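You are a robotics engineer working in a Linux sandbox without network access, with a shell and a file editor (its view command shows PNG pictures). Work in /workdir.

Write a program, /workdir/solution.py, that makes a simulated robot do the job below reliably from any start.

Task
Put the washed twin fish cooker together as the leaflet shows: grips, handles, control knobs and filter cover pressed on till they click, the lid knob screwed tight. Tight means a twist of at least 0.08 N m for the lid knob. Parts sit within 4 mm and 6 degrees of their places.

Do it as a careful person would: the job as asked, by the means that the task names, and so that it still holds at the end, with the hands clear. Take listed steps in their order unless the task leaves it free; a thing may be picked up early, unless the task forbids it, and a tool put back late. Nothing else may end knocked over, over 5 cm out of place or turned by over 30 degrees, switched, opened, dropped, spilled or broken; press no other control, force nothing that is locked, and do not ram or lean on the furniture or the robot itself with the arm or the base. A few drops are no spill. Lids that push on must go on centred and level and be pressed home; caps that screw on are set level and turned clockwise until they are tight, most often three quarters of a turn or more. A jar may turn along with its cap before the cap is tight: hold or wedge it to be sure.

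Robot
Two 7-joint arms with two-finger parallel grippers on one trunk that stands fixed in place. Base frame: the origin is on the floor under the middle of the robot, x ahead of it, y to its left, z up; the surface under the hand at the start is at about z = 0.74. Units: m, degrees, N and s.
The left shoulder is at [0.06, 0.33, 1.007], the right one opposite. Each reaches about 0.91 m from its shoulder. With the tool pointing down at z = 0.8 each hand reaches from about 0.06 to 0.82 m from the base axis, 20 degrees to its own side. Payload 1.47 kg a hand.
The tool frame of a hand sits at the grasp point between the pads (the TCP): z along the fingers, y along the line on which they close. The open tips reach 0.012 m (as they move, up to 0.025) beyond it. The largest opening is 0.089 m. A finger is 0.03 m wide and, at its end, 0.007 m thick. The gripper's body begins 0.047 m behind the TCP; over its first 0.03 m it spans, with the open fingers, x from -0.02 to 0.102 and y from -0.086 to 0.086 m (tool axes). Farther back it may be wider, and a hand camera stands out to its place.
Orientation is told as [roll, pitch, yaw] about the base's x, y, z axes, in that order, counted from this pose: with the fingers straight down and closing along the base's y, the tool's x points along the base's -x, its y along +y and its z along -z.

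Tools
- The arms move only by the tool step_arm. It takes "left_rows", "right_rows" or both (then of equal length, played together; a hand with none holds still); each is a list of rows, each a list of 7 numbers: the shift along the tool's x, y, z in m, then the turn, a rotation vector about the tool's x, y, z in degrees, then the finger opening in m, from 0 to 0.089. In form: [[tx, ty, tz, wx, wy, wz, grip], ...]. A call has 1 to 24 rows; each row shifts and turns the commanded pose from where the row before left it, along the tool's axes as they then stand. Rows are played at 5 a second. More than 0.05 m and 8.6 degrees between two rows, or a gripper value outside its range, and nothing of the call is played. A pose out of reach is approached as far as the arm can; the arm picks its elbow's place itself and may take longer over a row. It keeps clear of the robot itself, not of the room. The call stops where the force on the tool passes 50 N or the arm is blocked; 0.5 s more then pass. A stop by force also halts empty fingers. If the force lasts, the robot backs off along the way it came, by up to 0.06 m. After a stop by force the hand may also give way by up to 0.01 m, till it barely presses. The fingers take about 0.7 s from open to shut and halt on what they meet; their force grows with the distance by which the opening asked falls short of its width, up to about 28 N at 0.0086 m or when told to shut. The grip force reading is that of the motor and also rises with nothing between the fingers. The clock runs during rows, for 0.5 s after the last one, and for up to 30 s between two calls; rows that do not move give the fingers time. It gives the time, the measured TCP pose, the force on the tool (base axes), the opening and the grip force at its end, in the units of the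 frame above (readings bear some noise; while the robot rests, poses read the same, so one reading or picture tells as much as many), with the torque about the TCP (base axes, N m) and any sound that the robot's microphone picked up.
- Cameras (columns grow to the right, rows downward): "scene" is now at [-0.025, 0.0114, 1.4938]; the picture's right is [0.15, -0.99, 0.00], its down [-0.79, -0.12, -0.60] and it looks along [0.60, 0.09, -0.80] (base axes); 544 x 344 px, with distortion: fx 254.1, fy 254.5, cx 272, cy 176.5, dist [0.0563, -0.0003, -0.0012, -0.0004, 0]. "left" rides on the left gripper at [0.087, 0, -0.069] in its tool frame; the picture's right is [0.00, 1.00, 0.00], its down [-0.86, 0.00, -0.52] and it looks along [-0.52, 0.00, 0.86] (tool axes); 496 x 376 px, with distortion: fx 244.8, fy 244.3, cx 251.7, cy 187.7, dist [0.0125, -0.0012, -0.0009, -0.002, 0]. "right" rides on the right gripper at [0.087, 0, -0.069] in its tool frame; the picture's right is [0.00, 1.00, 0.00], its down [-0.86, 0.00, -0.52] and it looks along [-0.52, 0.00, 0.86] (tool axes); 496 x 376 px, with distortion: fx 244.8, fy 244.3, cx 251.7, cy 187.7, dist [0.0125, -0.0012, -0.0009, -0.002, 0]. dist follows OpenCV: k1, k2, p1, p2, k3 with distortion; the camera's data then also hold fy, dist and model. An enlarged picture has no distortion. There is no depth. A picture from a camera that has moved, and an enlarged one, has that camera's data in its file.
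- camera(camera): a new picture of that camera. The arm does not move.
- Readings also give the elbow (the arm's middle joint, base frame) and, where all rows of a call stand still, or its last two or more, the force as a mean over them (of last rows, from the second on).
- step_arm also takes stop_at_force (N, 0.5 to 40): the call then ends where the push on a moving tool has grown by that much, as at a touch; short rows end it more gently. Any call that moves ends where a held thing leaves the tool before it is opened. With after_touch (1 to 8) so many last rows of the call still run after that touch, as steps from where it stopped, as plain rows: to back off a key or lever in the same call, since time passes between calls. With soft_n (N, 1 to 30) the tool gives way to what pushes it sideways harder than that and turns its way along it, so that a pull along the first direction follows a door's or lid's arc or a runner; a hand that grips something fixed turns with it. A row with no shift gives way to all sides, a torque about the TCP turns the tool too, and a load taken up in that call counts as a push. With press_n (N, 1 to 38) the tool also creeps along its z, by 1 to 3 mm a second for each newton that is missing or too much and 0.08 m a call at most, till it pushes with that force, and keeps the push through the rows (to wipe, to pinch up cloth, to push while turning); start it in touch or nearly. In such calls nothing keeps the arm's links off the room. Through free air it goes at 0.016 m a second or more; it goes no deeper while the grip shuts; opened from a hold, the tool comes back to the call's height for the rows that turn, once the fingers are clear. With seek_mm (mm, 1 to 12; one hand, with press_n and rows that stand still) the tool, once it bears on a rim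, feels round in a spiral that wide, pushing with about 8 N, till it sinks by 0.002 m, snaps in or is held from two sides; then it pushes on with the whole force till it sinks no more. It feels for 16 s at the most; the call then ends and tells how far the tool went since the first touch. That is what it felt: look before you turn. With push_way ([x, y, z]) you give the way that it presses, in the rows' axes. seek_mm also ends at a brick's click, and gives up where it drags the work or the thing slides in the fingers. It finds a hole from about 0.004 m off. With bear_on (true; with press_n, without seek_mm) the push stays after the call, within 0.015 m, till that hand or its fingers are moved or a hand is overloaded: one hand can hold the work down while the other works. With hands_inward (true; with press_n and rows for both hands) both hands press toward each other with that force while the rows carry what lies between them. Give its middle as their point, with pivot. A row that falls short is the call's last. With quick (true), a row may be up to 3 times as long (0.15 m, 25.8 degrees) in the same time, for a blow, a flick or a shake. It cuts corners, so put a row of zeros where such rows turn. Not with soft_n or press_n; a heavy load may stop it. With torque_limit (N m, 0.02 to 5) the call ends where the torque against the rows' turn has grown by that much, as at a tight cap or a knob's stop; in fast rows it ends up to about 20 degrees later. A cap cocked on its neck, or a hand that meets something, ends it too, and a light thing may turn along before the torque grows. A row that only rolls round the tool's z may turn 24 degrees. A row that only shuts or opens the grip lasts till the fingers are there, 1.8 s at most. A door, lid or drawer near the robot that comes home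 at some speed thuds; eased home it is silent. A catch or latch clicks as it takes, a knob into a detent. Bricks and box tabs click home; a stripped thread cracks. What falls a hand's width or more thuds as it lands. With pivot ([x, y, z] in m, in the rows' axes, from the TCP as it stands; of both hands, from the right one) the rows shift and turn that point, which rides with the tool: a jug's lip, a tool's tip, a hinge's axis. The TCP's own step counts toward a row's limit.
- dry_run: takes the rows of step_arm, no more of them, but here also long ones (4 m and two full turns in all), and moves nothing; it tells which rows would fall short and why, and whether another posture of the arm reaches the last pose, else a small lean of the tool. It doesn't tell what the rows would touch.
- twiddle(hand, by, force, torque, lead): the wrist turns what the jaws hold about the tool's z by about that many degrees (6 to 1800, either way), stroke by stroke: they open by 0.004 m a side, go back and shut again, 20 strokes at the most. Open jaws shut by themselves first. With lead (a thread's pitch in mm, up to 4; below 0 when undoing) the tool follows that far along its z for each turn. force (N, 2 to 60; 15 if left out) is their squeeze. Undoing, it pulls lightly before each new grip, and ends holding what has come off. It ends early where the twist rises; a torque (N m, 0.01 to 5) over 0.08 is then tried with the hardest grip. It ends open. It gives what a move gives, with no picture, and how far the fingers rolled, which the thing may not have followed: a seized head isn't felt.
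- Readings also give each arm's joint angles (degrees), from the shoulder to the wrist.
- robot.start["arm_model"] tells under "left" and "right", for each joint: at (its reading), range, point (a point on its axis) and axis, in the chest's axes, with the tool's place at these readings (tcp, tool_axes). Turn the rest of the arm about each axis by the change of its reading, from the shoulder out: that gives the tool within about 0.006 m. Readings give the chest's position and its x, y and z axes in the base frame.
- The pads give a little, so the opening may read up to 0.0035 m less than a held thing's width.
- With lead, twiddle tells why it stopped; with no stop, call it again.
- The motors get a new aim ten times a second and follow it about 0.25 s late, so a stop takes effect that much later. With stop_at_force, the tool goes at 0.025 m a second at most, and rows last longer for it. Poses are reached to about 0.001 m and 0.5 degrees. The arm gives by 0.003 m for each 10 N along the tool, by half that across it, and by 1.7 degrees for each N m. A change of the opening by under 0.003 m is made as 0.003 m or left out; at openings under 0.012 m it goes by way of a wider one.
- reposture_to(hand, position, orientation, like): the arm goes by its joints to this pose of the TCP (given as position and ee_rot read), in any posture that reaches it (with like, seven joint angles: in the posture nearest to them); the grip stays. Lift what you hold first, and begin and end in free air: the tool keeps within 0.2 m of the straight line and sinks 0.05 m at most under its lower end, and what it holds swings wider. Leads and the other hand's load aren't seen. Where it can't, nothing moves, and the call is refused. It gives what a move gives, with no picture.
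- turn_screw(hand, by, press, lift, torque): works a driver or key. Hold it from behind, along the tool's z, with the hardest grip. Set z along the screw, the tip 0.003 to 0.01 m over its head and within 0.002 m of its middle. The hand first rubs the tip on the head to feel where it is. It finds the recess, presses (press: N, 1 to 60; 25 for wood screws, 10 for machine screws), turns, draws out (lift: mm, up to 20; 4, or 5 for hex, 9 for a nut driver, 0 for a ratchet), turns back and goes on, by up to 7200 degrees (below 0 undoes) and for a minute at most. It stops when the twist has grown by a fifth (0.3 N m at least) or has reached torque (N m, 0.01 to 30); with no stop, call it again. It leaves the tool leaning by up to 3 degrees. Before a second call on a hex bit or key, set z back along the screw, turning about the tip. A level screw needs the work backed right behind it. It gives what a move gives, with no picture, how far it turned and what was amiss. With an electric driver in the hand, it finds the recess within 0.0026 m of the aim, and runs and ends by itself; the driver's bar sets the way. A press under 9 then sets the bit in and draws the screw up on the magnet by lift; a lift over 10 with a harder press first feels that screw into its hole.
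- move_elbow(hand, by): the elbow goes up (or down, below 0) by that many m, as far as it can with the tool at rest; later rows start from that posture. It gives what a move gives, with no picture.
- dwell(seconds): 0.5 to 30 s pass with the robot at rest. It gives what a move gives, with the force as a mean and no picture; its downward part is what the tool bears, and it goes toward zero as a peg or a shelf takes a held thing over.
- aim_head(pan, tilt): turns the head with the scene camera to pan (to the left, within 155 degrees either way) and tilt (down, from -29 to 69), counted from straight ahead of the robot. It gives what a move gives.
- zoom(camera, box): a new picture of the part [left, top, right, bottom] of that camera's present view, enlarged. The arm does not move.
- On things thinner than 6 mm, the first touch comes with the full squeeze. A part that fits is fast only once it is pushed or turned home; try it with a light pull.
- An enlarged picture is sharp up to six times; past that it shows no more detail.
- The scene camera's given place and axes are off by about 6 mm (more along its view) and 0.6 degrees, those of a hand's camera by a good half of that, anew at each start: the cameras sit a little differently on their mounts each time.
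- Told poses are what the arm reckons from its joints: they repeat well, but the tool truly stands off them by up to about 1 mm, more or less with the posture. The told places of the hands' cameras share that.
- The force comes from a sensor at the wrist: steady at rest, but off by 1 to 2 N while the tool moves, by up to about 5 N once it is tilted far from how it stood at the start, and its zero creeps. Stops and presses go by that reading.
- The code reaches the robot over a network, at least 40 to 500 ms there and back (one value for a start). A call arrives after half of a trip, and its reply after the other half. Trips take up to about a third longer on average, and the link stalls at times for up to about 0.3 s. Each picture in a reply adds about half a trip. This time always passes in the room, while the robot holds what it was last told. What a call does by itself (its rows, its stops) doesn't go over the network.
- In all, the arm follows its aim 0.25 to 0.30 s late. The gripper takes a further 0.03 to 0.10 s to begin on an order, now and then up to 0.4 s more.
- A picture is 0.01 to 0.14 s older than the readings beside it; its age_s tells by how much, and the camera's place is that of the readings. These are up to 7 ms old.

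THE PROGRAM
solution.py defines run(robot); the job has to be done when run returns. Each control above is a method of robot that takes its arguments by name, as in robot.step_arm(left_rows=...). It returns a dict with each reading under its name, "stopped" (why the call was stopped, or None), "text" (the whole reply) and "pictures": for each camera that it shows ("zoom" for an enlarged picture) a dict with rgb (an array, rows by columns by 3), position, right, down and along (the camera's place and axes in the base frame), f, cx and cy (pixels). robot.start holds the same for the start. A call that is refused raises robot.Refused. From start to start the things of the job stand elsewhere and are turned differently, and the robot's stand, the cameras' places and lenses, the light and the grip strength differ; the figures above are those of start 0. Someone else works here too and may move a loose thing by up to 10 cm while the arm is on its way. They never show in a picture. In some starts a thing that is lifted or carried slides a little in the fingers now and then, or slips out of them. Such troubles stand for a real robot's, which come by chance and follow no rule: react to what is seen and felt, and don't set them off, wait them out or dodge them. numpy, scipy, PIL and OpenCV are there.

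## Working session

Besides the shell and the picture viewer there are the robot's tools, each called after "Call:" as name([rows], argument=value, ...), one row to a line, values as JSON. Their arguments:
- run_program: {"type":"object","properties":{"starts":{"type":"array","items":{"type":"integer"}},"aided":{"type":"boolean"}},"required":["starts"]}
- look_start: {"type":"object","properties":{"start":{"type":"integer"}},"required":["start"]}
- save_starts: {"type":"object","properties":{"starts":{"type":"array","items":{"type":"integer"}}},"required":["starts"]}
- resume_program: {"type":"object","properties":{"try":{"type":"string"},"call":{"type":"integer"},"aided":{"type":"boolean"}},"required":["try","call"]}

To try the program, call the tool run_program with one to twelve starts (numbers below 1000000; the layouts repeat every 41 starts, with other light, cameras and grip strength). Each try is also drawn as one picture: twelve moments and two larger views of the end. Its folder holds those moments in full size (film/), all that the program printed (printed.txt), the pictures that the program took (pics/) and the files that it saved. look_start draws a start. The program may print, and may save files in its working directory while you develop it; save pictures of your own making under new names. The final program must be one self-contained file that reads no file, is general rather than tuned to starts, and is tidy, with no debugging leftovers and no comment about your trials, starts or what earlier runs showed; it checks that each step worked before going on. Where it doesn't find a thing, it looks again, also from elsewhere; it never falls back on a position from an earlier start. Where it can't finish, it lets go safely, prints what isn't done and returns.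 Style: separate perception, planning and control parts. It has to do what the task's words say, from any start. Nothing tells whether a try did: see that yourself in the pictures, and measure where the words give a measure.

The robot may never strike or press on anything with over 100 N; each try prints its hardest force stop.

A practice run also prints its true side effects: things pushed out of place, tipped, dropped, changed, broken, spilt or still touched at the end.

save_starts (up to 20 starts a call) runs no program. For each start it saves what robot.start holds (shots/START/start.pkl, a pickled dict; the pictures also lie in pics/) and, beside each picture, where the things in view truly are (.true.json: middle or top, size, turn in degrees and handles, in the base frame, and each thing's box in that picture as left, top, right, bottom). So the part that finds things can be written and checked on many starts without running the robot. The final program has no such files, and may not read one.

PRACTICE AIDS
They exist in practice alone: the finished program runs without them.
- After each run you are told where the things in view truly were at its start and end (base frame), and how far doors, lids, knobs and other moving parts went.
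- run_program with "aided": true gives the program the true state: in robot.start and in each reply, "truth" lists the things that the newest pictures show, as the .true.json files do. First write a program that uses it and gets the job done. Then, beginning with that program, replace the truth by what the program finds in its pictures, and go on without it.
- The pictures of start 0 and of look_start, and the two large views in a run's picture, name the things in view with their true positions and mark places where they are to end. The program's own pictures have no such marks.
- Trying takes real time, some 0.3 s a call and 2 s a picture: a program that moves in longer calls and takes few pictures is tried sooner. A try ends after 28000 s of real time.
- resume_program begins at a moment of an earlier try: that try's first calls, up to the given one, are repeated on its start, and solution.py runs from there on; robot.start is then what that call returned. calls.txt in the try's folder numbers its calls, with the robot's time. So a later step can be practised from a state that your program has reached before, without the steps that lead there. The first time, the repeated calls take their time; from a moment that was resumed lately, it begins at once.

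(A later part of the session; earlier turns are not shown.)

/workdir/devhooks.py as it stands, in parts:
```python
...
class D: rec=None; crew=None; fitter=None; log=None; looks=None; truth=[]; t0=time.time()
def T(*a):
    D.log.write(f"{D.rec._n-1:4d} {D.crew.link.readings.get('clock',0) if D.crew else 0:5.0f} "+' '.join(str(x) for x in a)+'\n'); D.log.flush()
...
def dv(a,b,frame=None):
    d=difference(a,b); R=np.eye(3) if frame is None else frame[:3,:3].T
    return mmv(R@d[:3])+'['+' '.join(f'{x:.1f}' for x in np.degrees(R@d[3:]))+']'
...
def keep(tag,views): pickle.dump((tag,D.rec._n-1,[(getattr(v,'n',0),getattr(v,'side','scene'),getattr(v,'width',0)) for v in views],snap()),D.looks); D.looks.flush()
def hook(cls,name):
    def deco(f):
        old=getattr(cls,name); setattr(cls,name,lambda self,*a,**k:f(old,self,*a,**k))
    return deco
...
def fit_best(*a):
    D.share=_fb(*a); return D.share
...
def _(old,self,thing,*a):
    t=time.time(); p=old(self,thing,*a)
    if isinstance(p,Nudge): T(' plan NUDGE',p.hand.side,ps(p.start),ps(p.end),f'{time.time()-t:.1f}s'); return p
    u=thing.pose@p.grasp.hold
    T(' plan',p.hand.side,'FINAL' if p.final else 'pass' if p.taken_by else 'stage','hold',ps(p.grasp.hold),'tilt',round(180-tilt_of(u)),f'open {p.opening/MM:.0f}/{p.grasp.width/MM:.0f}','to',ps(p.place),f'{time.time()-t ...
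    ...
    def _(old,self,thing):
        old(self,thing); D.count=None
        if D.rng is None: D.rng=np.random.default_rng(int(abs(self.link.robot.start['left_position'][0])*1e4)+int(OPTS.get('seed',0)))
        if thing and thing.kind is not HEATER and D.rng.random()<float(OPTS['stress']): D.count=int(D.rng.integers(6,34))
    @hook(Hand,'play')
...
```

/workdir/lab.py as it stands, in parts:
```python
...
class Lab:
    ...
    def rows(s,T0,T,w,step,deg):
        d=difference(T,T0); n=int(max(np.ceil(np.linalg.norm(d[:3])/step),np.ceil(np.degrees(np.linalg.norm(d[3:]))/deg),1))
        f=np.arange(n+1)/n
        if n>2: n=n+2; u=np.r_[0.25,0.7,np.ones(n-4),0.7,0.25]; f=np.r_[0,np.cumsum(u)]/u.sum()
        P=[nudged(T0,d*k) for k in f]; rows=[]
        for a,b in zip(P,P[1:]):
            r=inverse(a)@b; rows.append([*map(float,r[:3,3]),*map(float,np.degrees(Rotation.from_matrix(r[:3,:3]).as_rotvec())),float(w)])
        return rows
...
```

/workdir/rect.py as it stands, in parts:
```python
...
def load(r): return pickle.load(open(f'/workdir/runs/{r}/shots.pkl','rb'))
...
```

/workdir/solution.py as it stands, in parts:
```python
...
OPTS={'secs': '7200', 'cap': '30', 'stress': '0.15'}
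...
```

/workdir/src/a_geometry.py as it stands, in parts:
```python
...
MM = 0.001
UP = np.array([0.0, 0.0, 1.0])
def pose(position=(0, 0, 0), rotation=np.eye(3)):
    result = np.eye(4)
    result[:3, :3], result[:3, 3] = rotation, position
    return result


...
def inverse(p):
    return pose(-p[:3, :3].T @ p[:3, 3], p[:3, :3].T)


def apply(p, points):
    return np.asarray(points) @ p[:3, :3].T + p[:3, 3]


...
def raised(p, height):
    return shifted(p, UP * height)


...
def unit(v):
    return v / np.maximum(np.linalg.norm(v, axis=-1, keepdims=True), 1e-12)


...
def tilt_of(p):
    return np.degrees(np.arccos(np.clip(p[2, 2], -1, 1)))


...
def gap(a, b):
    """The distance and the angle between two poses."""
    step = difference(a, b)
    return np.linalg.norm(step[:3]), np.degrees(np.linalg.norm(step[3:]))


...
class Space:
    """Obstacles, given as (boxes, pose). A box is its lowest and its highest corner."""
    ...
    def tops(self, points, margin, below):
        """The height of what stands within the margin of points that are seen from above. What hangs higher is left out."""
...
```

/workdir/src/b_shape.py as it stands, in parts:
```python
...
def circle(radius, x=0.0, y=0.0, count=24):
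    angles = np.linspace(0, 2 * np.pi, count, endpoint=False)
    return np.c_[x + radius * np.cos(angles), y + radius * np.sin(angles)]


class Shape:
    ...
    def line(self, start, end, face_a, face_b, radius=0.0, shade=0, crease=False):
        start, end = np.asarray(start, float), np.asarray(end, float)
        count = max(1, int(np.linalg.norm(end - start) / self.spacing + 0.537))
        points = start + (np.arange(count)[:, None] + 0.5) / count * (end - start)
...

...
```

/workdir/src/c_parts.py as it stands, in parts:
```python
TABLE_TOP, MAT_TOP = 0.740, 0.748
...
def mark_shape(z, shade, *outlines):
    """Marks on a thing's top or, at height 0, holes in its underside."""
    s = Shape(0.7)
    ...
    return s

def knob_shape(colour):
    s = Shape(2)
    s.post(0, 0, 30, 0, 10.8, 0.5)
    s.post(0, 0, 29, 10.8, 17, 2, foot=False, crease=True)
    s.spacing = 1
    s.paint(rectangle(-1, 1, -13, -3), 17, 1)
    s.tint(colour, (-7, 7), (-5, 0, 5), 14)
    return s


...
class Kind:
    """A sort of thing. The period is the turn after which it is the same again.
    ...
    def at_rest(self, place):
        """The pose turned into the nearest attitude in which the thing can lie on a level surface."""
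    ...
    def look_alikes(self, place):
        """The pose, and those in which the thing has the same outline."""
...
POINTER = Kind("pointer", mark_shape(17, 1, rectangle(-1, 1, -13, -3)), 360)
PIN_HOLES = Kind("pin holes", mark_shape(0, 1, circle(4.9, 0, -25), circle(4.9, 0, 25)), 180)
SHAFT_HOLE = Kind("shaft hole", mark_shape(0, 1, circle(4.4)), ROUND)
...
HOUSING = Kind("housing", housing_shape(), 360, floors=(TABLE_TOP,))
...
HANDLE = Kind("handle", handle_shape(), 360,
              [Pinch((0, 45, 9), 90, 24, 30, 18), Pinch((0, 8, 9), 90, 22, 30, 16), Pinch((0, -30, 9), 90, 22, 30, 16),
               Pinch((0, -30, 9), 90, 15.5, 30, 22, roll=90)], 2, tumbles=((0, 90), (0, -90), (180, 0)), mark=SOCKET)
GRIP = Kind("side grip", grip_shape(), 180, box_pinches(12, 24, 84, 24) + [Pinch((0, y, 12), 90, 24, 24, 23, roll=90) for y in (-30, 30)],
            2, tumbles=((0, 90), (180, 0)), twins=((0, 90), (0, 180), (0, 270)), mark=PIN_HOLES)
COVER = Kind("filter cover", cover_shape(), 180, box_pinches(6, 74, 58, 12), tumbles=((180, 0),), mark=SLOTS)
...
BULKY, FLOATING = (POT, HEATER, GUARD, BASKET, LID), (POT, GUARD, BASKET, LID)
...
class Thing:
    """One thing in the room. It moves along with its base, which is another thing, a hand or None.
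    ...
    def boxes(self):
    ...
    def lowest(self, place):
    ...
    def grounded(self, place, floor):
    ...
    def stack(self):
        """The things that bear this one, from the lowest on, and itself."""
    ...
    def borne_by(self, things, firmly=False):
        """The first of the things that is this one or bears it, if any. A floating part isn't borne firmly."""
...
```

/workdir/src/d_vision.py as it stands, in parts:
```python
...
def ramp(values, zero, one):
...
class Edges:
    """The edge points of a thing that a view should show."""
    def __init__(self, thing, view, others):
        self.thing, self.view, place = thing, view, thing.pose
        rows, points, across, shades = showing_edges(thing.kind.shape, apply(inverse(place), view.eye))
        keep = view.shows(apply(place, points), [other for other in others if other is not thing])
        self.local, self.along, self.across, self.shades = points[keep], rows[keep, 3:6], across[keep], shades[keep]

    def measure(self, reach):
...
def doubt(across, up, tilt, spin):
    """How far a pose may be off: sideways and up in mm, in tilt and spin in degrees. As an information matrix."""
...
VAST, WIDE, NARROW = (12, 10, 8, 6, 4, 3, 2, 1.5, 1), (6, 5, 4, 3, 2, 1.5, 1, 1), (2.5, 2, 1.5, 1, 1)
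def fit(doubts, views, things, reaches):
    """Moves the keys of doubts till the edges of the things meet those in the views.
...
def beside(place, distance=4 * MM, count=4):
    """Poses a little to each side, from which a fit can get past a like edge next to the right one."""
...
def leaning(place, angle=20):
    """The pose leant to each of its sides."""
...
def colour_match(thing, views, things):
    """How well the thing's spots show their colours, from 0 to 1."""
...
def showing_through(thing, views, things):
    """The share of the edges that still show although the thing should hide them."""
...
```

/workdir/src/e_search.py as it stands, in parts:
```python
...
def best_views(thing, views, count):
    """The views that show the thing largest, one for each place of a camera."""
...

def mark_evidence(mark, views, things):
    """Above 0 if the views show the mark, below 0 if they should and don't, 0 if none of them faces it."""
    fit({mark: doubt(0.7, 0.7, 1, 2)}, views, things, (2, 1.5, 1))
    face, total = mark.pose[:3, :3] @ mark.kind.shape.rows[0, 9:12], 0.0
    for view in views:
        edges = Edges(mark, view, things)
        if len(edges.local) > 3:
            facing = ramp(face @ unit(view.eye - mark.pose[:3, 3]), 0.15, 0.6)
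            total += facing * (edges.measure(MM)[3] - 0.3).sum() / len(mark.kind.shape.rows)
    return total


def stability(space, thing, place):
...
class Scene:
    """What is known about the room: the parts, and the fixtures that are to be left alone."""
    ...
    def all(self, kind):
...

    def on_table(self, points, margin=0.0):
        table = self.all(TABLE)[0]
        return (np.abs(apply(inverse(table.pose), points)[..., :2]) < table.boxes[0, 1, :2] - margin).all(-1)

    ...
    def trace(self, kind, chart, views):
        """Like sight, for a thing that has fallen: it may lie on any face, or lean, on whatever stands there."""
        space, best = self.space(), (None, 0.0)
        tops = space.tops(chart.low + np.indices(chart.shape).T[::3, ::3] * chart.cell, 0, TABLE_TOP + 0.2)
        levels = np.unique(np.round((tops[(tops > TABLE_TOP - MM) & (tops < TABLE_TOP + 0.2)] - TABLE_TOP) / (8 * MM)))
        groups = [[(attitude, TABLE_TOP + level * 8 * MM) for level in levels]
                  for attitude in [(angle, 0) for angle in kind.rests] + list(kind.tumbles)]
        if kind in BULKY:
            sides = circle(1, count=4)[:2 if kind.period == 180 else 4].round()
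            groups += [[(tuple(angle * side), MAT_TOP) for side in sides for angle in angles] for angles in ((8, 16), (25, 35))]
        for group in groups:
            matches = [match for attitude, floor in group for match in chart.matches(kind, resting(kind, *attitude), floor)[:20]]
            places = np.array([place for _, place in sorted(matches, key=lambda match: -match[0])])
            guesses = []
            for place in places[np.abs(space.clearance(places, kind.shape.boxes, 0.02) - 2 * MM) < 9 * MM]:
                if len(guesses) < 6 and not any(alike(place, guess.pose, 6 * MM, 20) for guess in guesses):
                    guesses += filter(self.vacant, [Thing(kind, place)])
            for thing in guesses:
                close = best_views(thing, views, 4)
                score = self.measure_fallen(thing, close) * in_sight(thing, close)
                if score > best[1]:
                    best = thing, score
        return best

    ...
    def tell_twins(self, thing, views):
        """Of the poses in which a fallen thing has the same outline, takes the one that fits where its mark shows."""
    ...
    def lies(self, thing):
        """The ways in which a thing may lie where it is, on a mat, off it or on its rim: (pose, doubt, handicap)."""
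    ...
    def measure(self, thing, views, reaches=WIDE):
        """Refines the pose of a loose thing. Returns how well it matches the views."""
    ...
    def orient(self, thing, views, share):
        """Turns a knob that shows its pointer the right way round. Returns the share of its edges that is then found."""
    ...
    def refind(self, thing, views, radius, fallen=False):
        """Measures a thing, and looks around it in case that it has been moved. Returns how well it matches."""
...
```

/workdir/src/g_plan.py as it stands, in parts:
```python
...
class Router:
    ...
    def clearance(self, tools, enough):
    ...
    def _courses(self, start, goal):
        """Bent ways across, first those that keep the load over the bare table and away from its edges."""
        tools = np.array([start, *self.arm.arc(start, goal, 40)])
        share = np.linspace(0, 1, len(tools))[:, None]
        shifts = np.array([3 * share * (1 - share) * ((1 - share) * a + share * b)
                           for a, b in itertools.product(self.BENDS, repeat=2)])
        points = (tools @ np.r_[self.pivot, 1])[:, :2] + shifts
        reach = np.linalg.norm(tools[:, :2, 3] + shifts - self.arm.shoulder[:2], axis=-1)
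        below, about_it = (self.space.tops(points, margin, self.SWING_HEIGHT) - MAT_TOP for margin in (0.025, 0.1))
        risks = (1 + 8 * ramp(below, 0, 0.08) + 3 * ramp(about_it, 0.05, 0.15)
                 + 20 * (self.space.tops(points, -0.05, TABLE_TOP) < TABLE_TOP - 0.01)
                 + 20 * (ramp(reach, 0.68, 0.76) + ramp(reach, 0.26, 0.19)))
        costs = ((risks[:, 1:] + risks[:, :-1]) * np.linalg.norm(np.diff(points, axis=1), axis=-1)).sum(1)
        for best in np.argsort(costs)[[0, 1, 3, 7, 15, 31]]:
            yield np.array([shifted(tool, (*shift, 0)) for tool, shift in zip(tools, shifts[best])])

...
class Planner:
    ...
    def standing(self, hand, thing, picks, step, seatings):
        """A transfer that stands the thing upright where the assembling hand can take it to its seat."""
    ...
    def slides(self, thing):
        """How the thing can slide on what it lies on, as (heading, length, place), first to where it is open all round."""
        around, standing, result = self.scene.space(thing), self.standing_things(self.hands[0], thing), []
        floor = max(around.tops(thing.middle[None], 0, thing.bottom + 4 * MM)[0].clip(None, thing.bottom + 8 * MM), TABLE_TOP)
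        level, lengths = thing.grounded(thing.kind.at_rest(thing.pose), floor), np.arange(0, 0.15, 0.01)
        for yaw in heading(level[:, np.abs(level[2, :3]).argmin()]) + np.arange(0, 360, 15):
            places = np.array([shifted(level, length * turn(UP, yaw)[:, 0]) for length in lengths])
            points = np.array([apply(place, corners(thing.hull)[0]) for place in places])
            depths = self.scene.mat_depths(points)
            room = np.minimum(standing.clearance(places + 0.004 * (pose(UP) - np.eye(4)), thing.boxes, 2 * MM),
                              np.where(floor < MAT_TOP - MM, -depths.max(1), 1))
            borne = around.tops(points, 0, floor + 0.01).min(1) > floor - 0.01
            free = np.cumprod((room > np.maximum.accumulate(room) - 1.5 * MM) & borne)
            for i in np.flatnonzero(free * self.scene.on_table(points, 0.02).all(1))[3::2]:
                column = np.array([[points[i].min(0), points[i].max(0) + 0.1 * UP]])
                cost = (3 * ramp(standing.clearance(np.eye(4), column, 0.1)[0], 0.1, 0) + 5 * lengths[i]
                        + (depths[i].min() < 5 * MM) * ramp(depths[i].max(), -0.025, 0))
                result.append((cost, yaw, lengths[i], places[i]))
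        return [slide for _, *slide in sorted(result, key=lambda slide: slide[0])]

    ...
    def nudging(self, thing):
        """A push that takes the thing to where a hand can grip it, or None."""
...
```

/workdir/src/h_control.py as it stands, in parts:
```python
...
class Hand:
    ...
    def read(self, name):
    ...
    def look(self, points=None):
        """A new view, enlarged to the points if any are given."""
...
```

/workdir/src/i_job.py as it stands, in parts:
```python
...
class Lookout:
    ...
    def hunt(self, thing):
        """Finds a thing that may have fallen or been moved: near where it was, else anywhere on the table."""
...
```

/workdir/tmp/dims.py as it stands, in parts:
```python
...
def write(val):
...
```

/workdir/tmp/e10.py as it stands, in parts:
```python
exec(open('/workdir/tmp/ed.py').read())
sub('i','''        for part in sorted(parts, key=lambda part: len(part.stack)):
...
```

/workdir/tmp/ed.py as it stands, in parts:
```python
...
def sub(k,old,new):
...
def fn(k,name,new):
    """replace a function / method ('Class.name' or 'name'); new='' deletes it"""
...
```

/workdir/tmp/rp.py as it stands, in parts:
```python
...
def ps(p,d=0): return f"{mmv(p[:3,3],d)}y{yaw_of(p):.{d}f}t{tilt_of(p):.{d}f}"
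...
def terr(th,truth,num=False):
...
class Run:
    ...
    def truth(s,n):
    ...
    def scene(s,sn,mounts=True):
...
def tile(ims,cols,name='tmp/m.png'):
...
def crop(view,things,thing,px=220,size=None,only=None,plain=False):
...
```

```bash
cd /workdir && cat > tmp/e1.py <<'EOF'
exec(open('/workdir/tmp/ed.py').read())
sub('c','''def knob_shape(colour):
''','''def grip_marks_shape():
    """The pin holes in a grip's underside, and the groove under its cap."""
    s = mark_shape(0, 1, circle(4.9, 0, -25), circle(4.9, 0, 25))
    for side in (-1, 1):
        s.line((11.5 * side, -35, 13.9), (11.5 * side, 35, 13.9), unit(np.array([side, 0, -0.05])), (side, 0, 0), 0.0, 1, True)
    return s


def knob_shape(colour):
''')
sub('c','''PIN_HOLES = Kind("pin holes", mark_shape(0, 1, circle(4.9, 0, -25), circle(4.9, 0, 25)), 180)''','''GRIP_MARKS = Kind("pin holes and groove", grip_marks_shape(), 180)''')
sub('c','mark=PIN_HOLES','mark=GRIP_MARKS')
sub('d','''        self.local, self.along, self.across, self.shades = points[keep], rows[keep, 3:6], across[keep], shades[keep]
''','''        self.local, self.across, self.shades = points[keep], across[keep], shades[keep]
        self.along, self.faces = rows[keep, 3:6], rows[keep, 9:12]
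''')
fn('e','mark_evidence','''
def mark_evidence(mark, views, things):
    """Above 0 if the views show the mark, below 0 if they should and don't, 0 if none of them faces it."""
    fit({mark: doubt(0.7, 0.7, 1, 2)}, views, things, (2, 1.5, 1))
    total = 0.0
    for view in views:
        edges = Edges(mark, view, things)
        if len(edges.local) > 3:
            facing = ramp(edges.faces @ unit(apply(inverse(mark.pose), view.eye)), 0.15, 0.6)
            total += facing @ (edges.measure(MM)[3] - 0.3) / len(mark.kind.shape.rows)
    return total
''')
EOF
python tmp/e1.py; cd tmp; cat > u6.py <<'EOF'
from rp import *
for d in sorted(glob.glob('/workdir/runs/03[3-9]_*')):
    if not glob.glob(d+'/looks.pkl'): continue
    R=Run(d.split('/')[-1])
    for tag,n,vs,sn in R.looks:
        if tag=='twins side grip' and vs:
            S=R.scene(sn); V=[R.view(v[0]) for v in vs]
            t=min(S.all(GRIP),key=lambda t:(t.base is not None,np.linalg.norm(t.middle-V[-1].eye))); O=[p for p in S.parts if p is not t]
            print(d[-12:],n,len(V),terr(t,R.truth(n)),[(round(tilt_of(p)),round(float(mark_evidence(Thing(t.kind.mark,p),V,O)),2)) for p in t.kind.look_alikes(t.pose)],flush=True)
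EOF
OMP_NUM_THREADS=1 python u6.py
```

```text
038_start135 100 3 ERR(0.2 -0.6 -0.2)y0.4t7/6 [(7, 0.0), (88, -0.22), (173, -0.21), (92, -0.23)]
038_start135 115 3 ERR(0.1 -0.3 -0.6)y0.4t6/6 [(6, 0.01), (86, -0.26), (174, -0.22), (94, -0.27)]
038_start135 132 4 ERR(0.1 -0.3 -0.6)y0.4t6/6 [(6, 0.06), (86, -0.41), (174, -0.41), (94, -0.43)]
038_start135 139 1 ERR(0.4 0.5 1.9)y0.1t7/6 [(7, 0.0), (90, -0.1), (173, -0.1), (90, -0.1)]
038_start139 154 3 ERR(-211.3 10.6 -90.1)y58.7t2/0 [(2, 0.0), (91, -0.28), (178, -0.29), (89, -0.27)]
038_start139 185 4 ERR(0.4 -0.8 1.2)y2.0t0/90 [(0, -0.19), (90, 0.78), (180, -0.37), (90, -0.49)]
038_start139 199 3 ERR(-0.1 -1.0 2.4)y2.0t0/90 [(0, 0.0), (90, 0.68), (180, -0.21), (90, -0.3)]
038_start139 216 4 ERR(-0.1 -1.0 2.4)y2.0t0/90 [(0, -0.09), (90, 0.08), (180, -0.34), (90, -0.43)]
038_start139 300 3 ERR(0.9 -0.7 0.9)y-0.4t1/90 [(1, 0.07), (89, 0.57), (179, -0.24), (91, -0.32)]
038_start139 315 3 ERR(0.4 -1.2 1.8)y-0.3t0/90 [(0, 0.0), (90, 0.6), (180, -0.21), (90, -0.3)]
038_start139 331 4 ERR(0.4 -1.2 1.8)y-0.3t0/90 [(0, -0.09), (90, 0.23), (180, -0.31), (90, -0.45)]
038_start139 416 3 ERR(0.8 0.1 0.7)y-0.2t2/90 [(2, 0.06), (88, 0.61), (178, -0.24), (92, -0.32)]
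038_start139 431 3 ERR(0.6 0.1 0.9)y-0.2t2/90 [(2, 0.07), (88, 0.53), (178, -0.24), (92, -0.32)]
038_start139 447 4 ERR(0.6 0.1 0.9)y-0.2t2/90 [(2, -0.09), (88, 0.41), (178, -0.34), (92, -0.46)]
038_start139 480 3 ERR(-0.4 -0.3 2.6)y-78.7t13/93 [(13, 0.0), (86, -0.3), (167, -0.21), (94, 0.7)]
038_start139 495 3 ERR(-0.2 -0.2 1.4)y-15.6t96/93 [(96, 0.6), (14, -0.03), (84, -0.25), (166, -0.27)]
038_start139 510 4 ERR(-0.2 -0.2 1.4)y-15.6t96/93 [(96, 0.15), (14, -0.07), (84, -0.37), (166, -0.4)]
038_start139 516 1 ERR(0.1 -0.8 1.5)y6.2t91/93 [(91, 0.19), (12, 0.0), (89, -0.09), (168, -0.05)]
038_start140 109 3 ERR(1.2 -0.1 1.3)y-0.0t1/0 [(1, 0.02), (89, -0.25), (179, -0.25), (91, -0.25)]
038_start140 114 1 ERR(0.8 0.0 -0.8)y-0.2t2/0 [(2, 0.0), (91, -0.1), (178, -0.1), (89, -0.1)]
038_start140 131 4 ERR(0.8 0.0 -0.8)y-0.2t2/0 [(2, 0.24), (91, -0.42), (178, -0.37), (89, -0.41)]
```

```bash
cd /workdir/tmp; python tr.py 038_start135 560 900 'STEP|SETBACK|STRESS|twins|plan|HUNT|landed|gripped|load|measure' | cut -c1-150
```

```text
562  measure handle .80 (713 -113 748)y0t0 (-.8 .4 .3)[0 0 -.1] ERR(0 0 0)y0t0/0
565  gripped 22.0 28.1 [-.9, .9, -.4]
570  load .76 (0 0 0)[0 0 0] ERR(1 0 0)y0t0/0
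575  plan left FINAL hold (0 43 30)y90t175 tilt 5 open 29/24 to (429 199 872)y-86t0 2.3s
582  measure handle .76 (399 50 740)y0t0 (-.4 .2 0)[0 0 0] ERR(0 1 0)y0t0/0
582  measure handle .76 (399 50 740)y0t0 (0 .4 .4)[.7 .2 0] ERR(0 1 0)y0t0/0
584  gripped 24.0 27.1 [-.5, -.3, 0]
587  load .77 (0 0 0)[0 0 0] ERR(0 0 0)y0t0/0
589  load .62 (0 0 0)[0 0 0] ERR(0 1 0)y0t0/0
591  landed False (.4 .1 21.0)[-.3 0 0]
599  load .61 (-.4 .2 3.4)[0 4.1 -.2] ERR(-1 1 1)y0t4/4
602  load .66 (0 0 0)[0 0 0] ERR(0 0 0)y0t0/0
603  landed True (-.2 .1 1.6)[.2 -.2 -.1]
613 STEP 11 handle real 1812s
613  plan right stage hold (-5 43 34)y-90t167 tilt 13 open 50/28 to (400 50 740)y0t0 5.0s
620  measure handle .87 (767 -113 748)y0t0 (-1.2 .2 .3)[0 0 -.2] ERR(0 0 0)y0t0/0
622  gripped 25.6 28.1 [-.9, .8, -.2]
624  > (622.5 -114.0 815.7) F [-.7, .9, -1.0] w 0 ['the held thing left the tool; the commanded pose is now the measured one']
624 SETBACK the right hand was the held thing left the tool; the commanded pose is now the measured one
645  twins 3 (668 -136 755)y84t90 -> (668 -136 755)y84t90 ERR(0 0 3)y174t90/90
645  HUNT .16 handle .63 (668 -136 755)y84t90 ERR(0 0 3)y174t90/90 62s
660  twins 3 (667 -136 756)y10t90 -> (667 -136 756)y10t90 ERR(-1 -1 4)y100t90/90
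660  HUNT .03 handle .51 (667 -136 756)y10t90 ERR(-1 -1 4)y100t90/90 37s
677  twins 4 (667 -136 756)y10t90 -> (667 -136 756)y10t90 ERR(-1 -1 4)y100t90/90
677  plan right pass hold (29 -30 9)y90t90 tilt 0 open 38/16 to (480 0 1077)y-55t60 .9s
684  twins 1 (668 -135 766)y131t90 -> (668 -135 766)y131t90 ERR(0 1 14)y-139t90/90
684  HUNT .12 handle .63 (668 -135 766)y131t90 ERR(0 1 14)y-139t90/90 30s
684  plan right pass hold (21 -30 9)y90t90 tilt 0 open 38/16 to (480 0 1077)y-134t79 1.0s
687  twins 1 (668 -136 765)y128t90 -> (668 -136 765)y128t90 ERR(0 -1 13)y-142t90/90
687  HUNT .12 handle .62 (668 -136 765)y128t90 ERR(0 -1 13)y-142t90/90 22s
691 SETBACK the fingers missed the handle
711  twins 3 (686 -135 753)y47t90 -> (686 -135 753)y47t90 ERR(0 0 1)y137t90/90
711  HUNT .16 handle .63 (686 -135 753)y47t90 ERR(0 0 1)y137t90/90 50s
726  twins 3 (686 -135 754)y66t89 -> (686 -135 754)y66t89 ERR(0 -1 2)y156t89/90
726  HUNT .03 handle .64 (686 -135 754)y66t89 ERR(0 -1 2)y156t89/90 57s
742  twins 4 (686 -135 754)y66t89 -> (686 -135 754)y66t89 ERR(0 -1 2)y156t89/90
742  plan right pass hold (25 -26 9)y-80t90 tilt 11 open 28/16 to (480 0 1077)y-136t74 4.3s
749  twins 1 (686 -137 764)y87t90 -> (686 -137 764)y87t90 ERR(0 -2 12)y177t90/90
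749  HUNT .12 handle .77 (686 -137 764)y87t90 ERR(0 -2 12)y177t90/90 15s
749  plan right pass hold (13 -31 9)y-95t90 tilt 5 open 28/16 to (480 0 1077)y-134t82 2.8s
752  twins 1 (686 -138 764)y88t90 -> (686 -138 764)y88t90 ERR(0 -3 12)y178t90/90
752  HUNT .12 handle .74 (686 -138 764)y88t90 ERR(0 -3 12)y178t90/90 26s
755  gripped 18.0 28.3 [-.7, .3, -.2]
759  load .66 (0 0 0)[0 0 -.1] ERR(-8 -9 -3)y1t82/82
772 SETBACK the fingers missed the handle
778  load .71 (3.6 .3 4.6)[.2 1.6 0] ERR(0 -1 10)y9t90/90
802  twins 3 (664 -134 761)y-179t155 -> (664 -134 761)y-179t155 ERR(-1 0 4)y0t155/180
802  HUNT .16 handle .69 (664 -134 761)y-179t155 ERR(-1 0 4)y0t155/180 28s
817  twins 3 (661 -135 763)y-179t180 -> (661 -135 763)y-179t180 ERR(0 -1 5)y0t180/180
817  HUNT .03 handle .61 (661 -135 763)y-179t180 ERR(0 -1 5)y0t180/180 17s
834  twins 4 (661 -135 763)y-179t180 -> (661 -135 763)y-179t180 ERR(0 -1 5)y0t180/180
834  plan right pass hold (-6 45 -20)y-90t12 tilt 12 open 50/28 to (480 0 1077)y7t86 1.0s
841  twins 1 (663 -173 778)y1t180 -> (663 -173 778)y1t180 ERR(2 -40 20)y180t180/180
841  HUNT .12 handle .70 (663 -173 778)y1t180 ERR(2 -40 20)y180t180/180 15s
841  plan right pass hold (0 45 -10)y90t0 tilt 0 open 46/24 to (480 0 1077)y0t90 3.6s
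847  twins 1 (661 -144 764)y-180t180 -> (661 -144 764)y-180t180 ERR(0 -10 6)y-1t180/180
847  HUNT .12 handle .54 (661 -144 764)y-180t180 ERR(0 -10 6)y-1t180/180 16s
847  plan right pass hold (-6 45 -20)y-90t12 tilt 12 open 50/28 to (480 0 1077)y7t86 .5s
853  twins 1 (661 -173 774)y1t170 -> (661 -173 774)y1t170 ERR(1 -39 17)y180t170/180
853  HUNT .12 handle .69 (661 -173 774)y1t170 ERR(1 -39 17)y180t170/180 12s
853  plan right pass hold (0 45 -16)y90t0 tilt 10 open 46/24 to (480 0 1077)y0t90 2.4s
859  twins 1 (659 -148 769)y-180t180 -> (659 -148 769)y-180t180 ERR(-2 -13 11)y-1t180/180
859  HUNT .12 handle .56 (659 -148 769)y-180t180 ERR(-2 -13 11)y-1t180/180 15s
859  plan right pass hold (0 45 -18)y-90t0 tilt 0 open 46/24 to (480 0 1077)y0t90 1.1s
864  twins 1 (662 -162 758)y1t180 -> (662 -162 740)y-179t0 ERR(1 -29 0)y0t0/180
864  HUNT .12 handle .84 (662 -162 740)y-179t0 ERR(1 -29 0)y0t0/180 15s
864 SETBACK no hand can take the handle where it lies
884  twins 3 (657 -134 743)y1t22 -> (661 -135 760)y-180t180 ERR(0 0 2)y-1t180/180
884  HUNT .16 handle .66 (661 -135 760)y-180t180 ERR(0 0 2)y-1t180/180 46s
899  twins 3 (654 -135 759)y179t137 -> (667 -135 747)y1t90 ERR(-3 0 -2)y180t90/180
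899  HUNT .03 handle .70 (667 -135 747)y1t90 ERR(-3 0 -2)y180t90/180 19s
```

```bash
cd /workdir/tmp; cat > u7.py <<'EOF'
from rp import *
R=Run('038_start135'); ims=[]
for n in (677,834):
    tag,_,vs,sn=[l for l in R.looks if l[1]<=n and 'twins' in l[0]][-1]; S=R.scene(sn); V=[R.view(v[0]) for v in vs]
    t=min(S.all(HANDLE),key=lambda t:t.bottom); print(ps(t.pose),t.bottom,terr(t,R.truth(n)))
    t.pose=t.grounded(t.kind.at_rest(t.pose),TABLE_TOP); print(fit({t:doubt(3,.3,.1,3)},V,S.parts,WIDE)[t],ps(t.pose),terr(t,R.truth(n)),[x for x in R.truth(n) if x['name']=='basket handle'])
    ims+=[crop(v,S.parts,t,380,0.075) for v in V[:3]]
tile(ims,3)
EOF
OMP_NUM_THREADS=1 python u7.py | cut -c1-600
```

```text
(667 -136 756)y10t90 0.7441385980754209 ERR(-0.7 -0.9 3.9)y100.4t90/90
0.3935980539559946 (667 -136 752)y-28t90 ERR(-0.9 -0.1 0.2)y62.1t90/90 [{'name': 'basket handle', 'centre': [0.43, 0.2, 0.881], 'size': [0.024, 0.12, 0.018], 'yaw': -86.0, 'tilt': 0, 'foot_top_z': [0.872, 0.89]}, {'name': 'basket handle', 'centre': [0.659, -0.135, 0.752], 'size': [0.024, 0.12, 0.018], 'yaw': -90.0, 'tilt': 90, 'foot_top_z': [0.739, 0.764]}]
(661 -135 763)y-179t180 0.7448621275066865 ERR(-0.5 -0.8 4.7)y-0.5t180/180
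0.5967915015663762 (661 -134 758)y-179t180 ERR(-0.1 0.2 0.1)y-0.4t180/180 [{'name': 'basket handle', 'centre': [0.43, 0.2, 0.881], 'size': [0.024, 0.12, 0.018], 'yaw': -86.0, 'tilt': 0, 'foot_top_z': [0.872, 0.89]}, {'name': 'basket handle', 'centre': [0.661, -0.134, 0.749], 'size': [0.024, 0.12, 0.018], 'yaw': -179.0, 'tilt': 180, 'foot_top_z': [0.74, 0.758]}]
```

View /workdir/tmp/m.png

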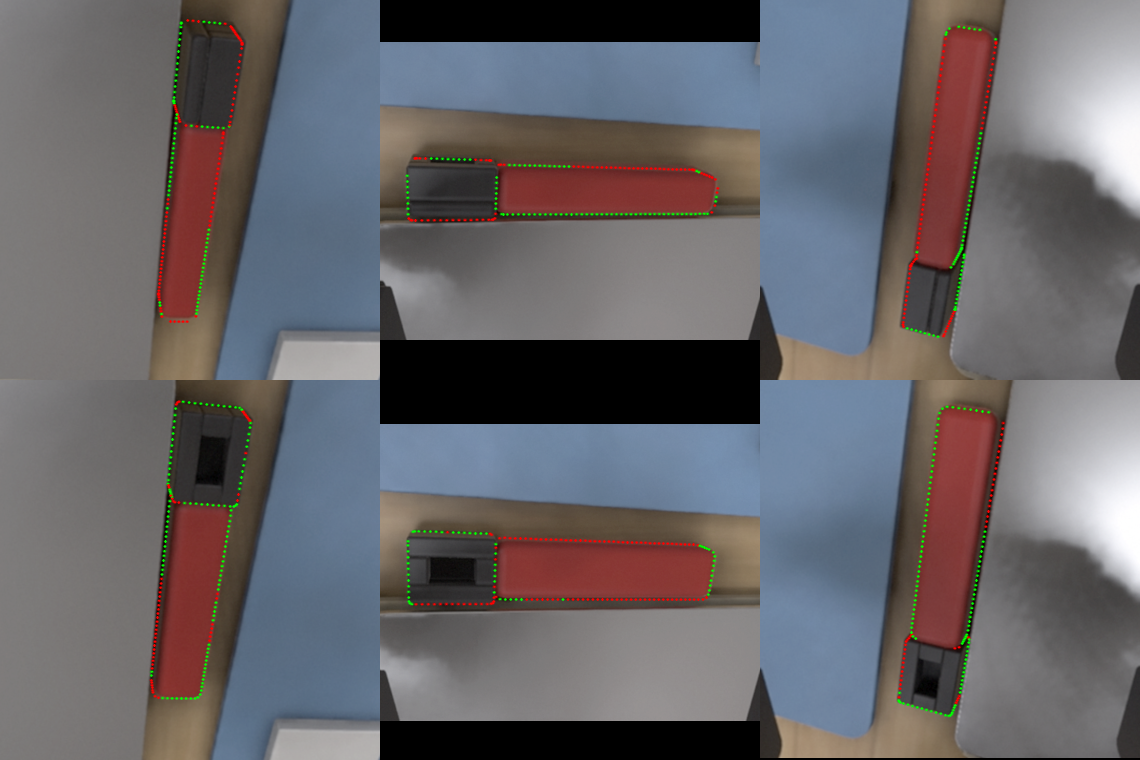

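```bash
cd /workdir && cat > tmp/e1.py <<'EOF'
exec(open('/workdir/tmp/ed.py').read())
fn('e','stability','''
def sinkage(space, thing, place):
    """How far a thing would sink from that place till it bears on something, up to 10 mm."""
    room = space.clearance([raised(place, -drop * MM) for drop in range(11)], thing.boxes, 0.01)
    return min(np.cumprod(room[1:] > min(room[0], 0) - 0.2 * MM).sum() * MM, max(thing.lowest(place) - TABLE_TOP, 0))


def stability(space, thing, place):
    """1 if a thing can lie in that place, less if it leans with nothing to prop it, 0 if it floats or is sunk."""
    level = thing.kind.at_rest(place)
    level = thing.grounded(level, thing.lowest(place))
    room, room_if_level = space.clearance([place, level], thing.boxes, 0.01)
    propped = gap(place, level)[1] < 2 or room_if_level < room - MM
    return (room > -9 * MM and sinkage(space, thing, place) < 6.5 * MM) * (1 if propped else 0.55)
''')
fn('e','Scene.measure_fallen','''
    def measure_fallen(self, thing, views):
        """Refines the pose of a thing that may lean any way. Returns how well it matches the views."""
        space, free = self.space(thing), doubt(5, 5, 10, 8)
        share = fit({thing: free}, views, self.parts, WIDE)[thing]
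        if share > self.SHOWS / 2:
            level = thing.kind.at_rest(thing.pose)
            guesses = [(place, doubt(3, 4, 0.1, 4), WIDE, 0) for place in (level, *beside(level, 3 * MM))]
            guesses += [(place, free, WIDE, 0.1) for place in leaning(thing.pose)] + [(thing.pose, free, NARROW, 0)]
            share = fit_best(thing, guesses, views, self.parts, functools.partial(stability, space, thing))
            share = self.orient(thing, views, share)
        borne = stability(space, thing, thing.pose) > 0
        score = borne * self.score(thing, share, views) * (1 - showing_through(thing, views, self.parts))
        if score > self.SHOWS:
            thing.pose = raised(thing.pose, -sinkage(space, thing, thing.pose))
            fit({thing: doubt(2, 0.1, 0.1, 0.1)}, views, self.parts, NARROW)
        return score

    def confirm(self, thing, views):
        """Refines the place of a thing whose height and attitude are known. Returns how well it matches the views."""
        fit({thing: doubt(3, 0.5, 1, 3)}, views, self.parts, WIDE)
        return self.score(thing, self.align(thing, views), views)

    def align(self, thing, views):
        """Slides a thing past like edges to the right ones. Returns the share of its edges that is then found."""
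        sliding = doubt(3, 0.1, 0.1, 2)
        guesses = [(place, sliding, NARROW, 0.02) for place in beside(thing.pose)]
        return self.orient(thing, views, fit_best(thing, guesses + [(thing.pose, sliding, NARROW, 0)], views, self.parts))
''')
fn('e','Scene.measure','''
    def measure(self, thing, views, reaches=WIDE):
        """Refines the pose of a loose thing. Returns how well it matches the views."""
        if thing.bottom > MAT_TOP + 0.015:
            return self.confirm(thing, views)
        free = doubt(4, 3, np.degrees(0.005 / np.ptp(thing.boxes[..., :2])), 6)
        fit({thing: free}, views, self.parts, reaches)
        guesses = [(place, its_doubt, reaches, handicap) for place, its_doubt, handicap in self.lies(thing)]
        guesses.append((thing.pose, free, NARROW, 0.35))
        fit_best(thing, guesses, views, self.parts, lambda place: max(stability(self.space(thing), thing, place), 0.5))
        return self.score(thing, self.align(thing, views), views)
''')
fn('i','Lookout.check_on','''
    def check_on(self, hand, thing):
        """Looks for a thing from where the hand is, and hunts for it if it doesn't show well there."""
        hunted, views = thing in self.hunted, [hand.look(), hand.look(thing.corners)]
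        askew = hunted and tilt_of(thing.pose) > 5
        score = self.scene.confirm(thing, views) if askew else self.scene.refind(thing, views, 0.12)
        if score < (Scene.LIKELY if hunted else Scene.SURE):
            self.hunt(thing)
        elif hunted and not askew:
            self.scene.tell_twins(thing, views)
''')
import os; os.chdir('/workdir')
open('devhooks.py','a').write('''@hook(Scene,'confirm')
def _(old,self,thing,views):
    b=thing.pose; s=old(self,thing,views); T('  confirm',thing.kind.name,f'{s:.2f}',ps(thing.pose),dv(thing.pose,b),terr(thing)); keep('confirm '+thing.kind.name,views); return s
''')
EOF
python tmp/e1.py; cd tmp; python tr.py 038_start165 440 620 'STEP|SETBACK|STRESS|twins|plan|HUNT|landed|gripped|load|measure' | cut -c1-150
```

```text
441 SETBACK stress: the held thing left the tool
457  HUNT .16 basket .00 (588 14 742)y143t0 ERR(-50 -15 -6)y-4t0/10 52s
486  HUNT .6 basket .00 (588 11 742)y143t0 ERR(-50 -19 -6)y-4t0/10 130s
500  HUNT .03 basket .34 (640 33 760)y149t0 ERR(0 5 12)y2t0/10 38s
500  plan left stage hold (0 -52 99)y90t160 tilt 20 open 29/24 to (300 125 740)y180t0 3.8s
506  measure basket .26 (649 39 747)y149t6 (9.4 6.3 -13.8)[-5.5 1.5 -.9] ERR(11 15 -4)y2t6/10
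506  measure basket .62 (635 20 752)y147t10 (.2 0 -.1)[-.7 .1 -.2] ERR(0 -1 1)y0t10/10
506  plan left stage hold (0 -50 91)y90t150 tilt 20 open 29/24 to (300 125 740)y180t0 2.7s
509  HUNT .12 basket .44 (633 10 758)y-38t6 ERR(-31 -47 9)y175t6/10 14s
509  plan left stage hold (0 -61 88)y-90t180 tilt 6 open 46/24 to (300 150 740)y0t0 4.4s
515  HUNT .12 basket .36 (640 -101 771)y-3t3 ERR(-12 -161 24)y-150t3/10 10s
515  plan left FINAL hold (0 -59 90)y-90t175 tilt 5 open 46/24 to (628 229 789)y161t0 1.6s
520  measure basket .57 (275 -301 748)y0t0 (-.9 2.2 0)[-.1 0 0] ERR(-1 1 0)y0t0/0
523  gripped 24.0 28.2 [.5, -.2, .7]
527  load .57 (0 0 0)[0 0 0] ERR(0 -1 0)y1t0/0
530  load .49 (0 0 0)[0 0 0] ERR(-1 -1 -1)y1t0/0
531  landed True (.2 0 0)[.1 -.1 -.1]
538 STEP 9 basket real 1722s
538  plan left FINAL hold (0 -57 94)y-90t170 tilt 13 open 46/24 to (528 264 789)y161t0 7.4s
543  measure basket .12 (640 -97 771)y-3t3 (.6 3.6 -.2)[-.1 -.1 .2] ERR(-11 -157 23)y-150t3/10
543  measure basket .56 (540 -255 748)y-90t0 (1.1 .5 6.6)[.7 -.1 -.2] ERR(-127 -299 0)y123t0/10
543  plan left FINAL hold (0 -62 86)y90t175 tilt 5 open 46/24 to (528 264 789)y161t0 3.8s
548  measure basket .02 (539 -253 748)y-93t0 (-.7 1.5 0)[0 0 -2.7] ERR(-128 -296 0)y120t0/10
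548  measure basket .49 (237 -255 748)y-180t0 (-6.2 -4.0 7.5)[.2 .2 -.1] ERR(-412 -281 0)y33t0/10
548  plan left FINAL hold (0 -61 88)y90t180 tilt 0 open 46/24 to (528 264 789)y161t0 2.9s
553  measure basket .12 (240 -256 748)y179t0 (2.5 -.8 0)[0 0 -1.2] ERR(-409 -282 0)y32t0/10
553  measure basket .44 (387 -187 742)y89t3 (1.7 .3 -1.1)[-.2 -.7 0] ERR(-244 -229 -6)y-58t3/10
553  plan left FINAL hold (0 -61 88)y-90t180 tilt 3 open 46/24 to (528 264 789)y161t0 2.8s
558  measure basket .21 (382 -189 748)y90t0 (-5.2 -1.9 6.3)[2.8 .6 1.1] ERR(-248 -233 0)y-57t0/10
558  measure basket .39 (349 -179 748)y-179t0 (.6 0 -2.4)[.2 -1.8 .2] ERR(-300 -205 0)y34t0/10
558  plan left FINAL hold (0 -61 88)y90t180 tilt 0 open 46/24 to (528 264 789)y161t0 .8s
563  measure basket .08 (346 -180 748)y-179t0 (-3.2 -1.5 .1)[0 .1 0] ERR(-304 -206 0)y34t0/10
579  HUNT .16 basket .00 (342 -175 752)y-180t8 ERR(-304 -206 6)y33t8/10 30s
607  HUNT .6 basket .00 (340 -173 755)y180t9 ERR(-303 -203 8)y33t9/10 116s
```

```bash
cd /workdir/tmp; export OMP_NUM_THREADS=1 OPENBLAS_NUM_THREADS=1; cat > v4.py <<'EOF'
from rp import *
R=Run('038_start165'); good=[l for l in R.looks if l[1]==506 and l[0].startswith('measure')][-1][3]
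for n in (457,500):
    tag,m,vs,sn=[l for l in R.looks if l[1]==n and l[0].startswith('prehunt')][0]
    i=max([i for i,t in enumerate(good['things']) if t[0]=='basket'],key=lambda i:good['things'][i][1][0,3])
    S=R.scene(sn); V=[R.view(v[0]) for v in vs]; t=S.parts[i]; t.pose=good['things'][i][1]; B=best_views(t,V,4); sp=S.space(t)
    s=fit({t:doubt(2,2,2,2)},B,S.parts,NARROW)[t]
    print(n,len(B),ps(t.pose),terr(t,R.truth(n)),f'share {s:.2f} stab {stability(sp,t,t.pose)} room {sp.clearance(t.pose,t.boxes,.01)} sink {sinkage(sp,t,t.pose)} colour {colour_match(t,B,S.parts):.2f} through {showing_through(t,B,S.parts):.2f} bottom {t.bottom:.4f} vacant',[bool(S.on_table(t.middle))])
    print(S.measure_fallen(t,B),ps(t.pose),terr(t,R.truth(n)))
    if n==457: tile([crop(v,S.parts,t,380,0.13) for v in B],3)
EOF
(python hr.py 038_start165:457 038_start165:500 > /tmp/a.txt &) ; python v4.py; sleep 45; cat /tmp/a.txt
```

```text
457 3 (636 21 752)y147t10 ERR(0.6 -0.5 0.0)y0.3t10/10 share 0.66 stab 0 room [-0.01336652] sink 0.0 colour 1.00 through 0.10 bottom 0.7398 vacant [True]
0.0 (636 23 752)y149t0 ERR(-3.4 -5.7 3.8)y2.1t0/10
500 3 (635 21 752)y147t10 ERR(0.2 -0.4 0.4)y0.3t10/10 share 0.70 stab 0 room [-0.0126311] sink 0.0005952148749576169 colour 1.00 through 0.14 bottom 0.7406 vacant [True]
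0.2815518682319839 (629 19 752)y150t5 ERR(-9.2 -12.7 4.8)y2.6t5/10
165:457 0.16 basket 0.40 (631 17 763)y146t18 ERR(-0.8 -0.0 7.1)y-1.3t18/10 | old ERR(-50.4 -15.1 -6.0)y-4.1t0/10 27s
```

View /workdir/tmp/m.png

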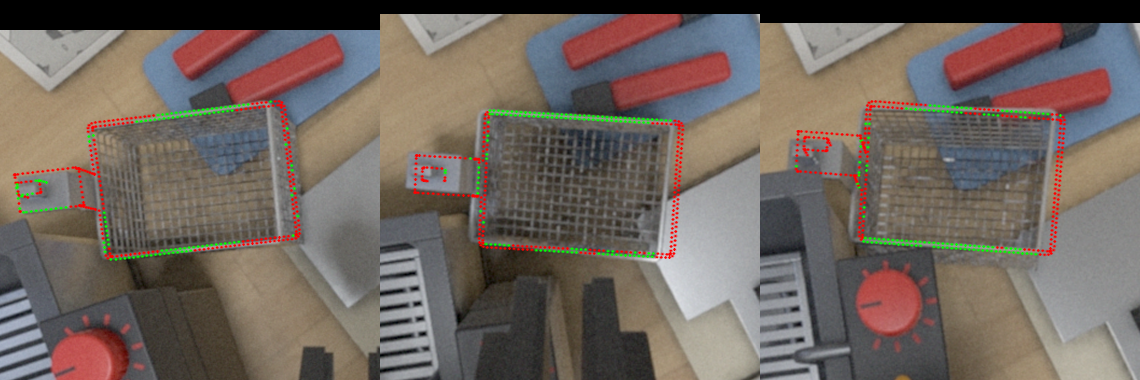

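```bash
cd /workdir && grep -n "stability\|sinkage" src/*.py && cat > tmp/e1.py <<'EOF'
exec(open('/workdir/tmp/ed.py').read())
fn('e','sinkage','')
fn('e','stability','')
sub('e','''    def on_table(self, points, margin=0.0):
''','''    def firm_space(self, without=None):
        """The things that a falling one can't push aside."""
        firm = self.fixtures + [part for part in self.parts if part.stack[0].kind is HOUSING]
        return Space([(thing.boxes, thing.pose) for thing in firm if not thing.borne_by([without])])

    def sinkage(self, thing, place):
        """How far a thing would sink from that place till it bears on something, up to 10 mm."""
        room = self.space(thing).clearance([raised(place, -drop * MM) for drop in range(11)], thing.boxes, 0.01)
        return min(np.cumprod(room[1:] > min(room[0], 0) - 0.2 * MM).sum() * MM, max(thing.lowest(place) - TABLE_TOP, 0))

    def stability(self, thing, place):
        """1 if a thing can lie in that place, 0 if it floats or is sunk.

        It is less than 1 if it leans with nothing to prop it, or would have had to push something aside.
        """
        level = thing.grounded(thing.kind.at_rest(place), thing.lowest(place))
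        room, room_if_level = self.space(thing).clearance([place, level], thing.boxes, 0.01)
        if room < -9 * MM:
            return 0.8 * (self.firm_space(thing).clearance(place, thing.boxes, 0.01)[0] > -9 * MM)
        propped = gap(place, level)[1] < 2 or room_if_level < room - MM
        return (self.sinkage(thing, place) < 6.5 * MM) * (1 if propped else 0.55)

    def on_table(self, points, margin=0.0):
''')
sub('e','''        space, free = self.space(thing), doubt(5, 5, 10, 8)
''','''        free = doubt(5, 5, 10, 8)
''')
sub('e','functools.partial(stability, space, thing)','functools.partial(self.stability, thing)')
sub('e','borne = stability(space, thing, thing.pose) > 0','borne = self.stability(thing, thing.pose) > 0')
sub('e','-sinkage(space, thing, thing.pose)','-self.sinkage(thing, thing.pose)')
sub('e','max(stability(self.space(thing), thing, place), 0.5)','max(self.stability(thing, place), 0.5)')
sub('e','''            guesses = []
            for place in places[np.abs(space.clearance(places, kind.shape.boxes, 0.02) - 2 * MM) < 9 * MM]:
''','''            borne = space.clearance(places, kind.shape.boxes, 0.02) < 0.011
            sunk = (self.firm_space() if kind in BULKY else space).clearance(places, kind.shape.boxes, MM) < -7 * MM
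            guesses = []
            for place in places[borne & ~sunk]:
''')
EOF
python tmp/e1.py; cd tmp;  export OMP_NUM_THREADS=1 OPENBLAS_NUM_THREADS=1; python - <<'EOF' > /tmp/hunts.txt
from rp import *
for d in sorted(glob.glob('/workdir/runs/038_*')+glob.glob('/workdir/runs/03[456]_*')):
    if not glob.glob(d+'/looks.pkl'): continue
    R=Run(d.split('/')[-1])
    for tag,n,vs,sn in R.looks:
        if tag.startswith('prehunt 0.16') and R.truth(n): print(f"{d.split('/')[-1]}:{n}")
EOF
wc -l /tmp/hunts.txt; (python hr.py 038_start165:457 & python hr.py 038_start165:500; wait)
```

```text
src/e_search.py:139:def sinkage(space, thing, place):
src/e_search.py:145:def stability(space, thing, place):
src/e_search.py:151:    return (room > -9 * MM and sinkage(space, thing, place) < 6.5 * MM) * (1 if propped else 0.55)
src/e_search.py:251:            share = fit_best(thing, guesses, views, self.parts, functools.partial(stability, space, thing))
src/e_search.py:253:        borne = stability(space, thing, thing.pose) > 0
src/e_search.py:256:            thing.pose = raised(thing.pose, -sinkage(space, thing, thing.pose))
src/e_search.py:308:        fit_best(thing, guesses, views, self.parts, lambda place: max(stability(self.space(thing), thing, place), 0.5))
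81 /tmp/hunts.txt
165:457 0.16 basket 0.59 (636 21 752)y147t10 ERR(0.8 -0.4 -0.1)y0.3t10/10 | old ERR(-50.4 -15.1 -6.0)y-4.1t0/10 28s
165:500 0.03 basket 0.62 (635 22 752)y147t10 ERR(0.2 -0.4 -0.5)y0.3t10/10 | old ERR(0.3 4.7 12.3)y2.4t0/10 33s
```

```bash
cd /workdir && cat > tmp/e1.py <<'EOF'
exec(open('/workdir/tmp/ed.py').read())
sub('g','''        below, about_it = (self.space.tops(points, margin, self.SWING_HEIGHT) - MAT_TOP for margin in (0.025, 0.1))
''','''        below, about_it = (self.space.tops(points, margin + np.ptp(self.load[0]) / 3, self.SWING_HEIGHT) - MAT_TOP
                           for margin in (0.012, 0.085))
''')
sub('g','''            room = np.minimum(standing.clearance(places + 0.004 * (pose(UP) - np.eye(4)), thing.boxes, 2 * MM),
''','''            room = np.minimum(standing.clearance(pose(4 * MM * UP) @ places, thing.boxes, 2 * MM),
''')
EOF
python tmp/e1.py; cd tmp; export OMP_NUM_THREADS=1 OPENBLAS_NUM_THREADS=1; (timeout 300 python plantest.py 029_start41 031_start50 > /tmp/a.txt 2>&1 & timeout 300 python plantest.py 031_start53 031_start48 > /tmp/b.txt 2>&1; wait); cat /tmp/a.txt /tmp/b.txt; (cat /tmp/hunts.txt | xargs -P 2 -n 3 python hr.py > /tmp/hunts.out 2>&1 &); cd ..; cat build.py | head -30
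```

```text
41 l l l l l ls+l l rs+l l l ls+l ls+l l rs+l rs+l rs+l rs+l
50 l l l l l ls+NOSKIM+l l rs+l l l l rs+NOSKIM+l l rs+l rs+l rs+l+DETOUR rs+l
53 l l l l l l l rs+l l rs+l rs+l rs+l l rs+l rs+l rs+l rs+l
48 ls+l ls+l l l l l ls+l rs+NOSKIM+l+DETOUR l l l l l rs+l rs+l rs+ls+DETOUR+NOSKIM+l(9s) rs+l
"""python3 build.py [dev [key=value ...] | final]"""
import sys, dev
src=dev.source()
if len(sys.argv)>1 and sys.argv[1]=='dev':
    opts=dict(a.split('=') for a in sys.argv[2:])
    src+=f"\n\nOPTS={opts!r}\n"+open('/workdir/devhooks.py').read()
open('/workdir/solution.py','w').write(src)
compile(src,'solution.py','exec'); print(len(src.split('\n')),'lines')
```

```bash
cd /workdir && python - <<'EOF'
s=open('devhooks.py').read()
s=s.replace("D.rng.random()<float(OPTS['stress']):","D.rng.random()<float(OPTS.get('late',OPTS['stress']) if len(D.fitter.mounted)>9 else OPTS['stress']):")
s=s.replace("t=time.time(); p=old(self,thing,*a)\n","t=time.time(); p=('nudge' in OPTS and thing.kind not in BULKY and getattr(D,'rng',None) and D.rng.random()<float(OPTS['nudge']) and self.nudging(thing)) or old(self,thing,*a)\n")
open('devhooks.py','w').write(s)
EOF
python build.py dev secs=6000 cap=30 stress=0.1 late=0.2 nudge=0.03 seed=5; mkdir -p old/src_039; cp src/*.py old/src_039
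```

```text
3147 lines
```

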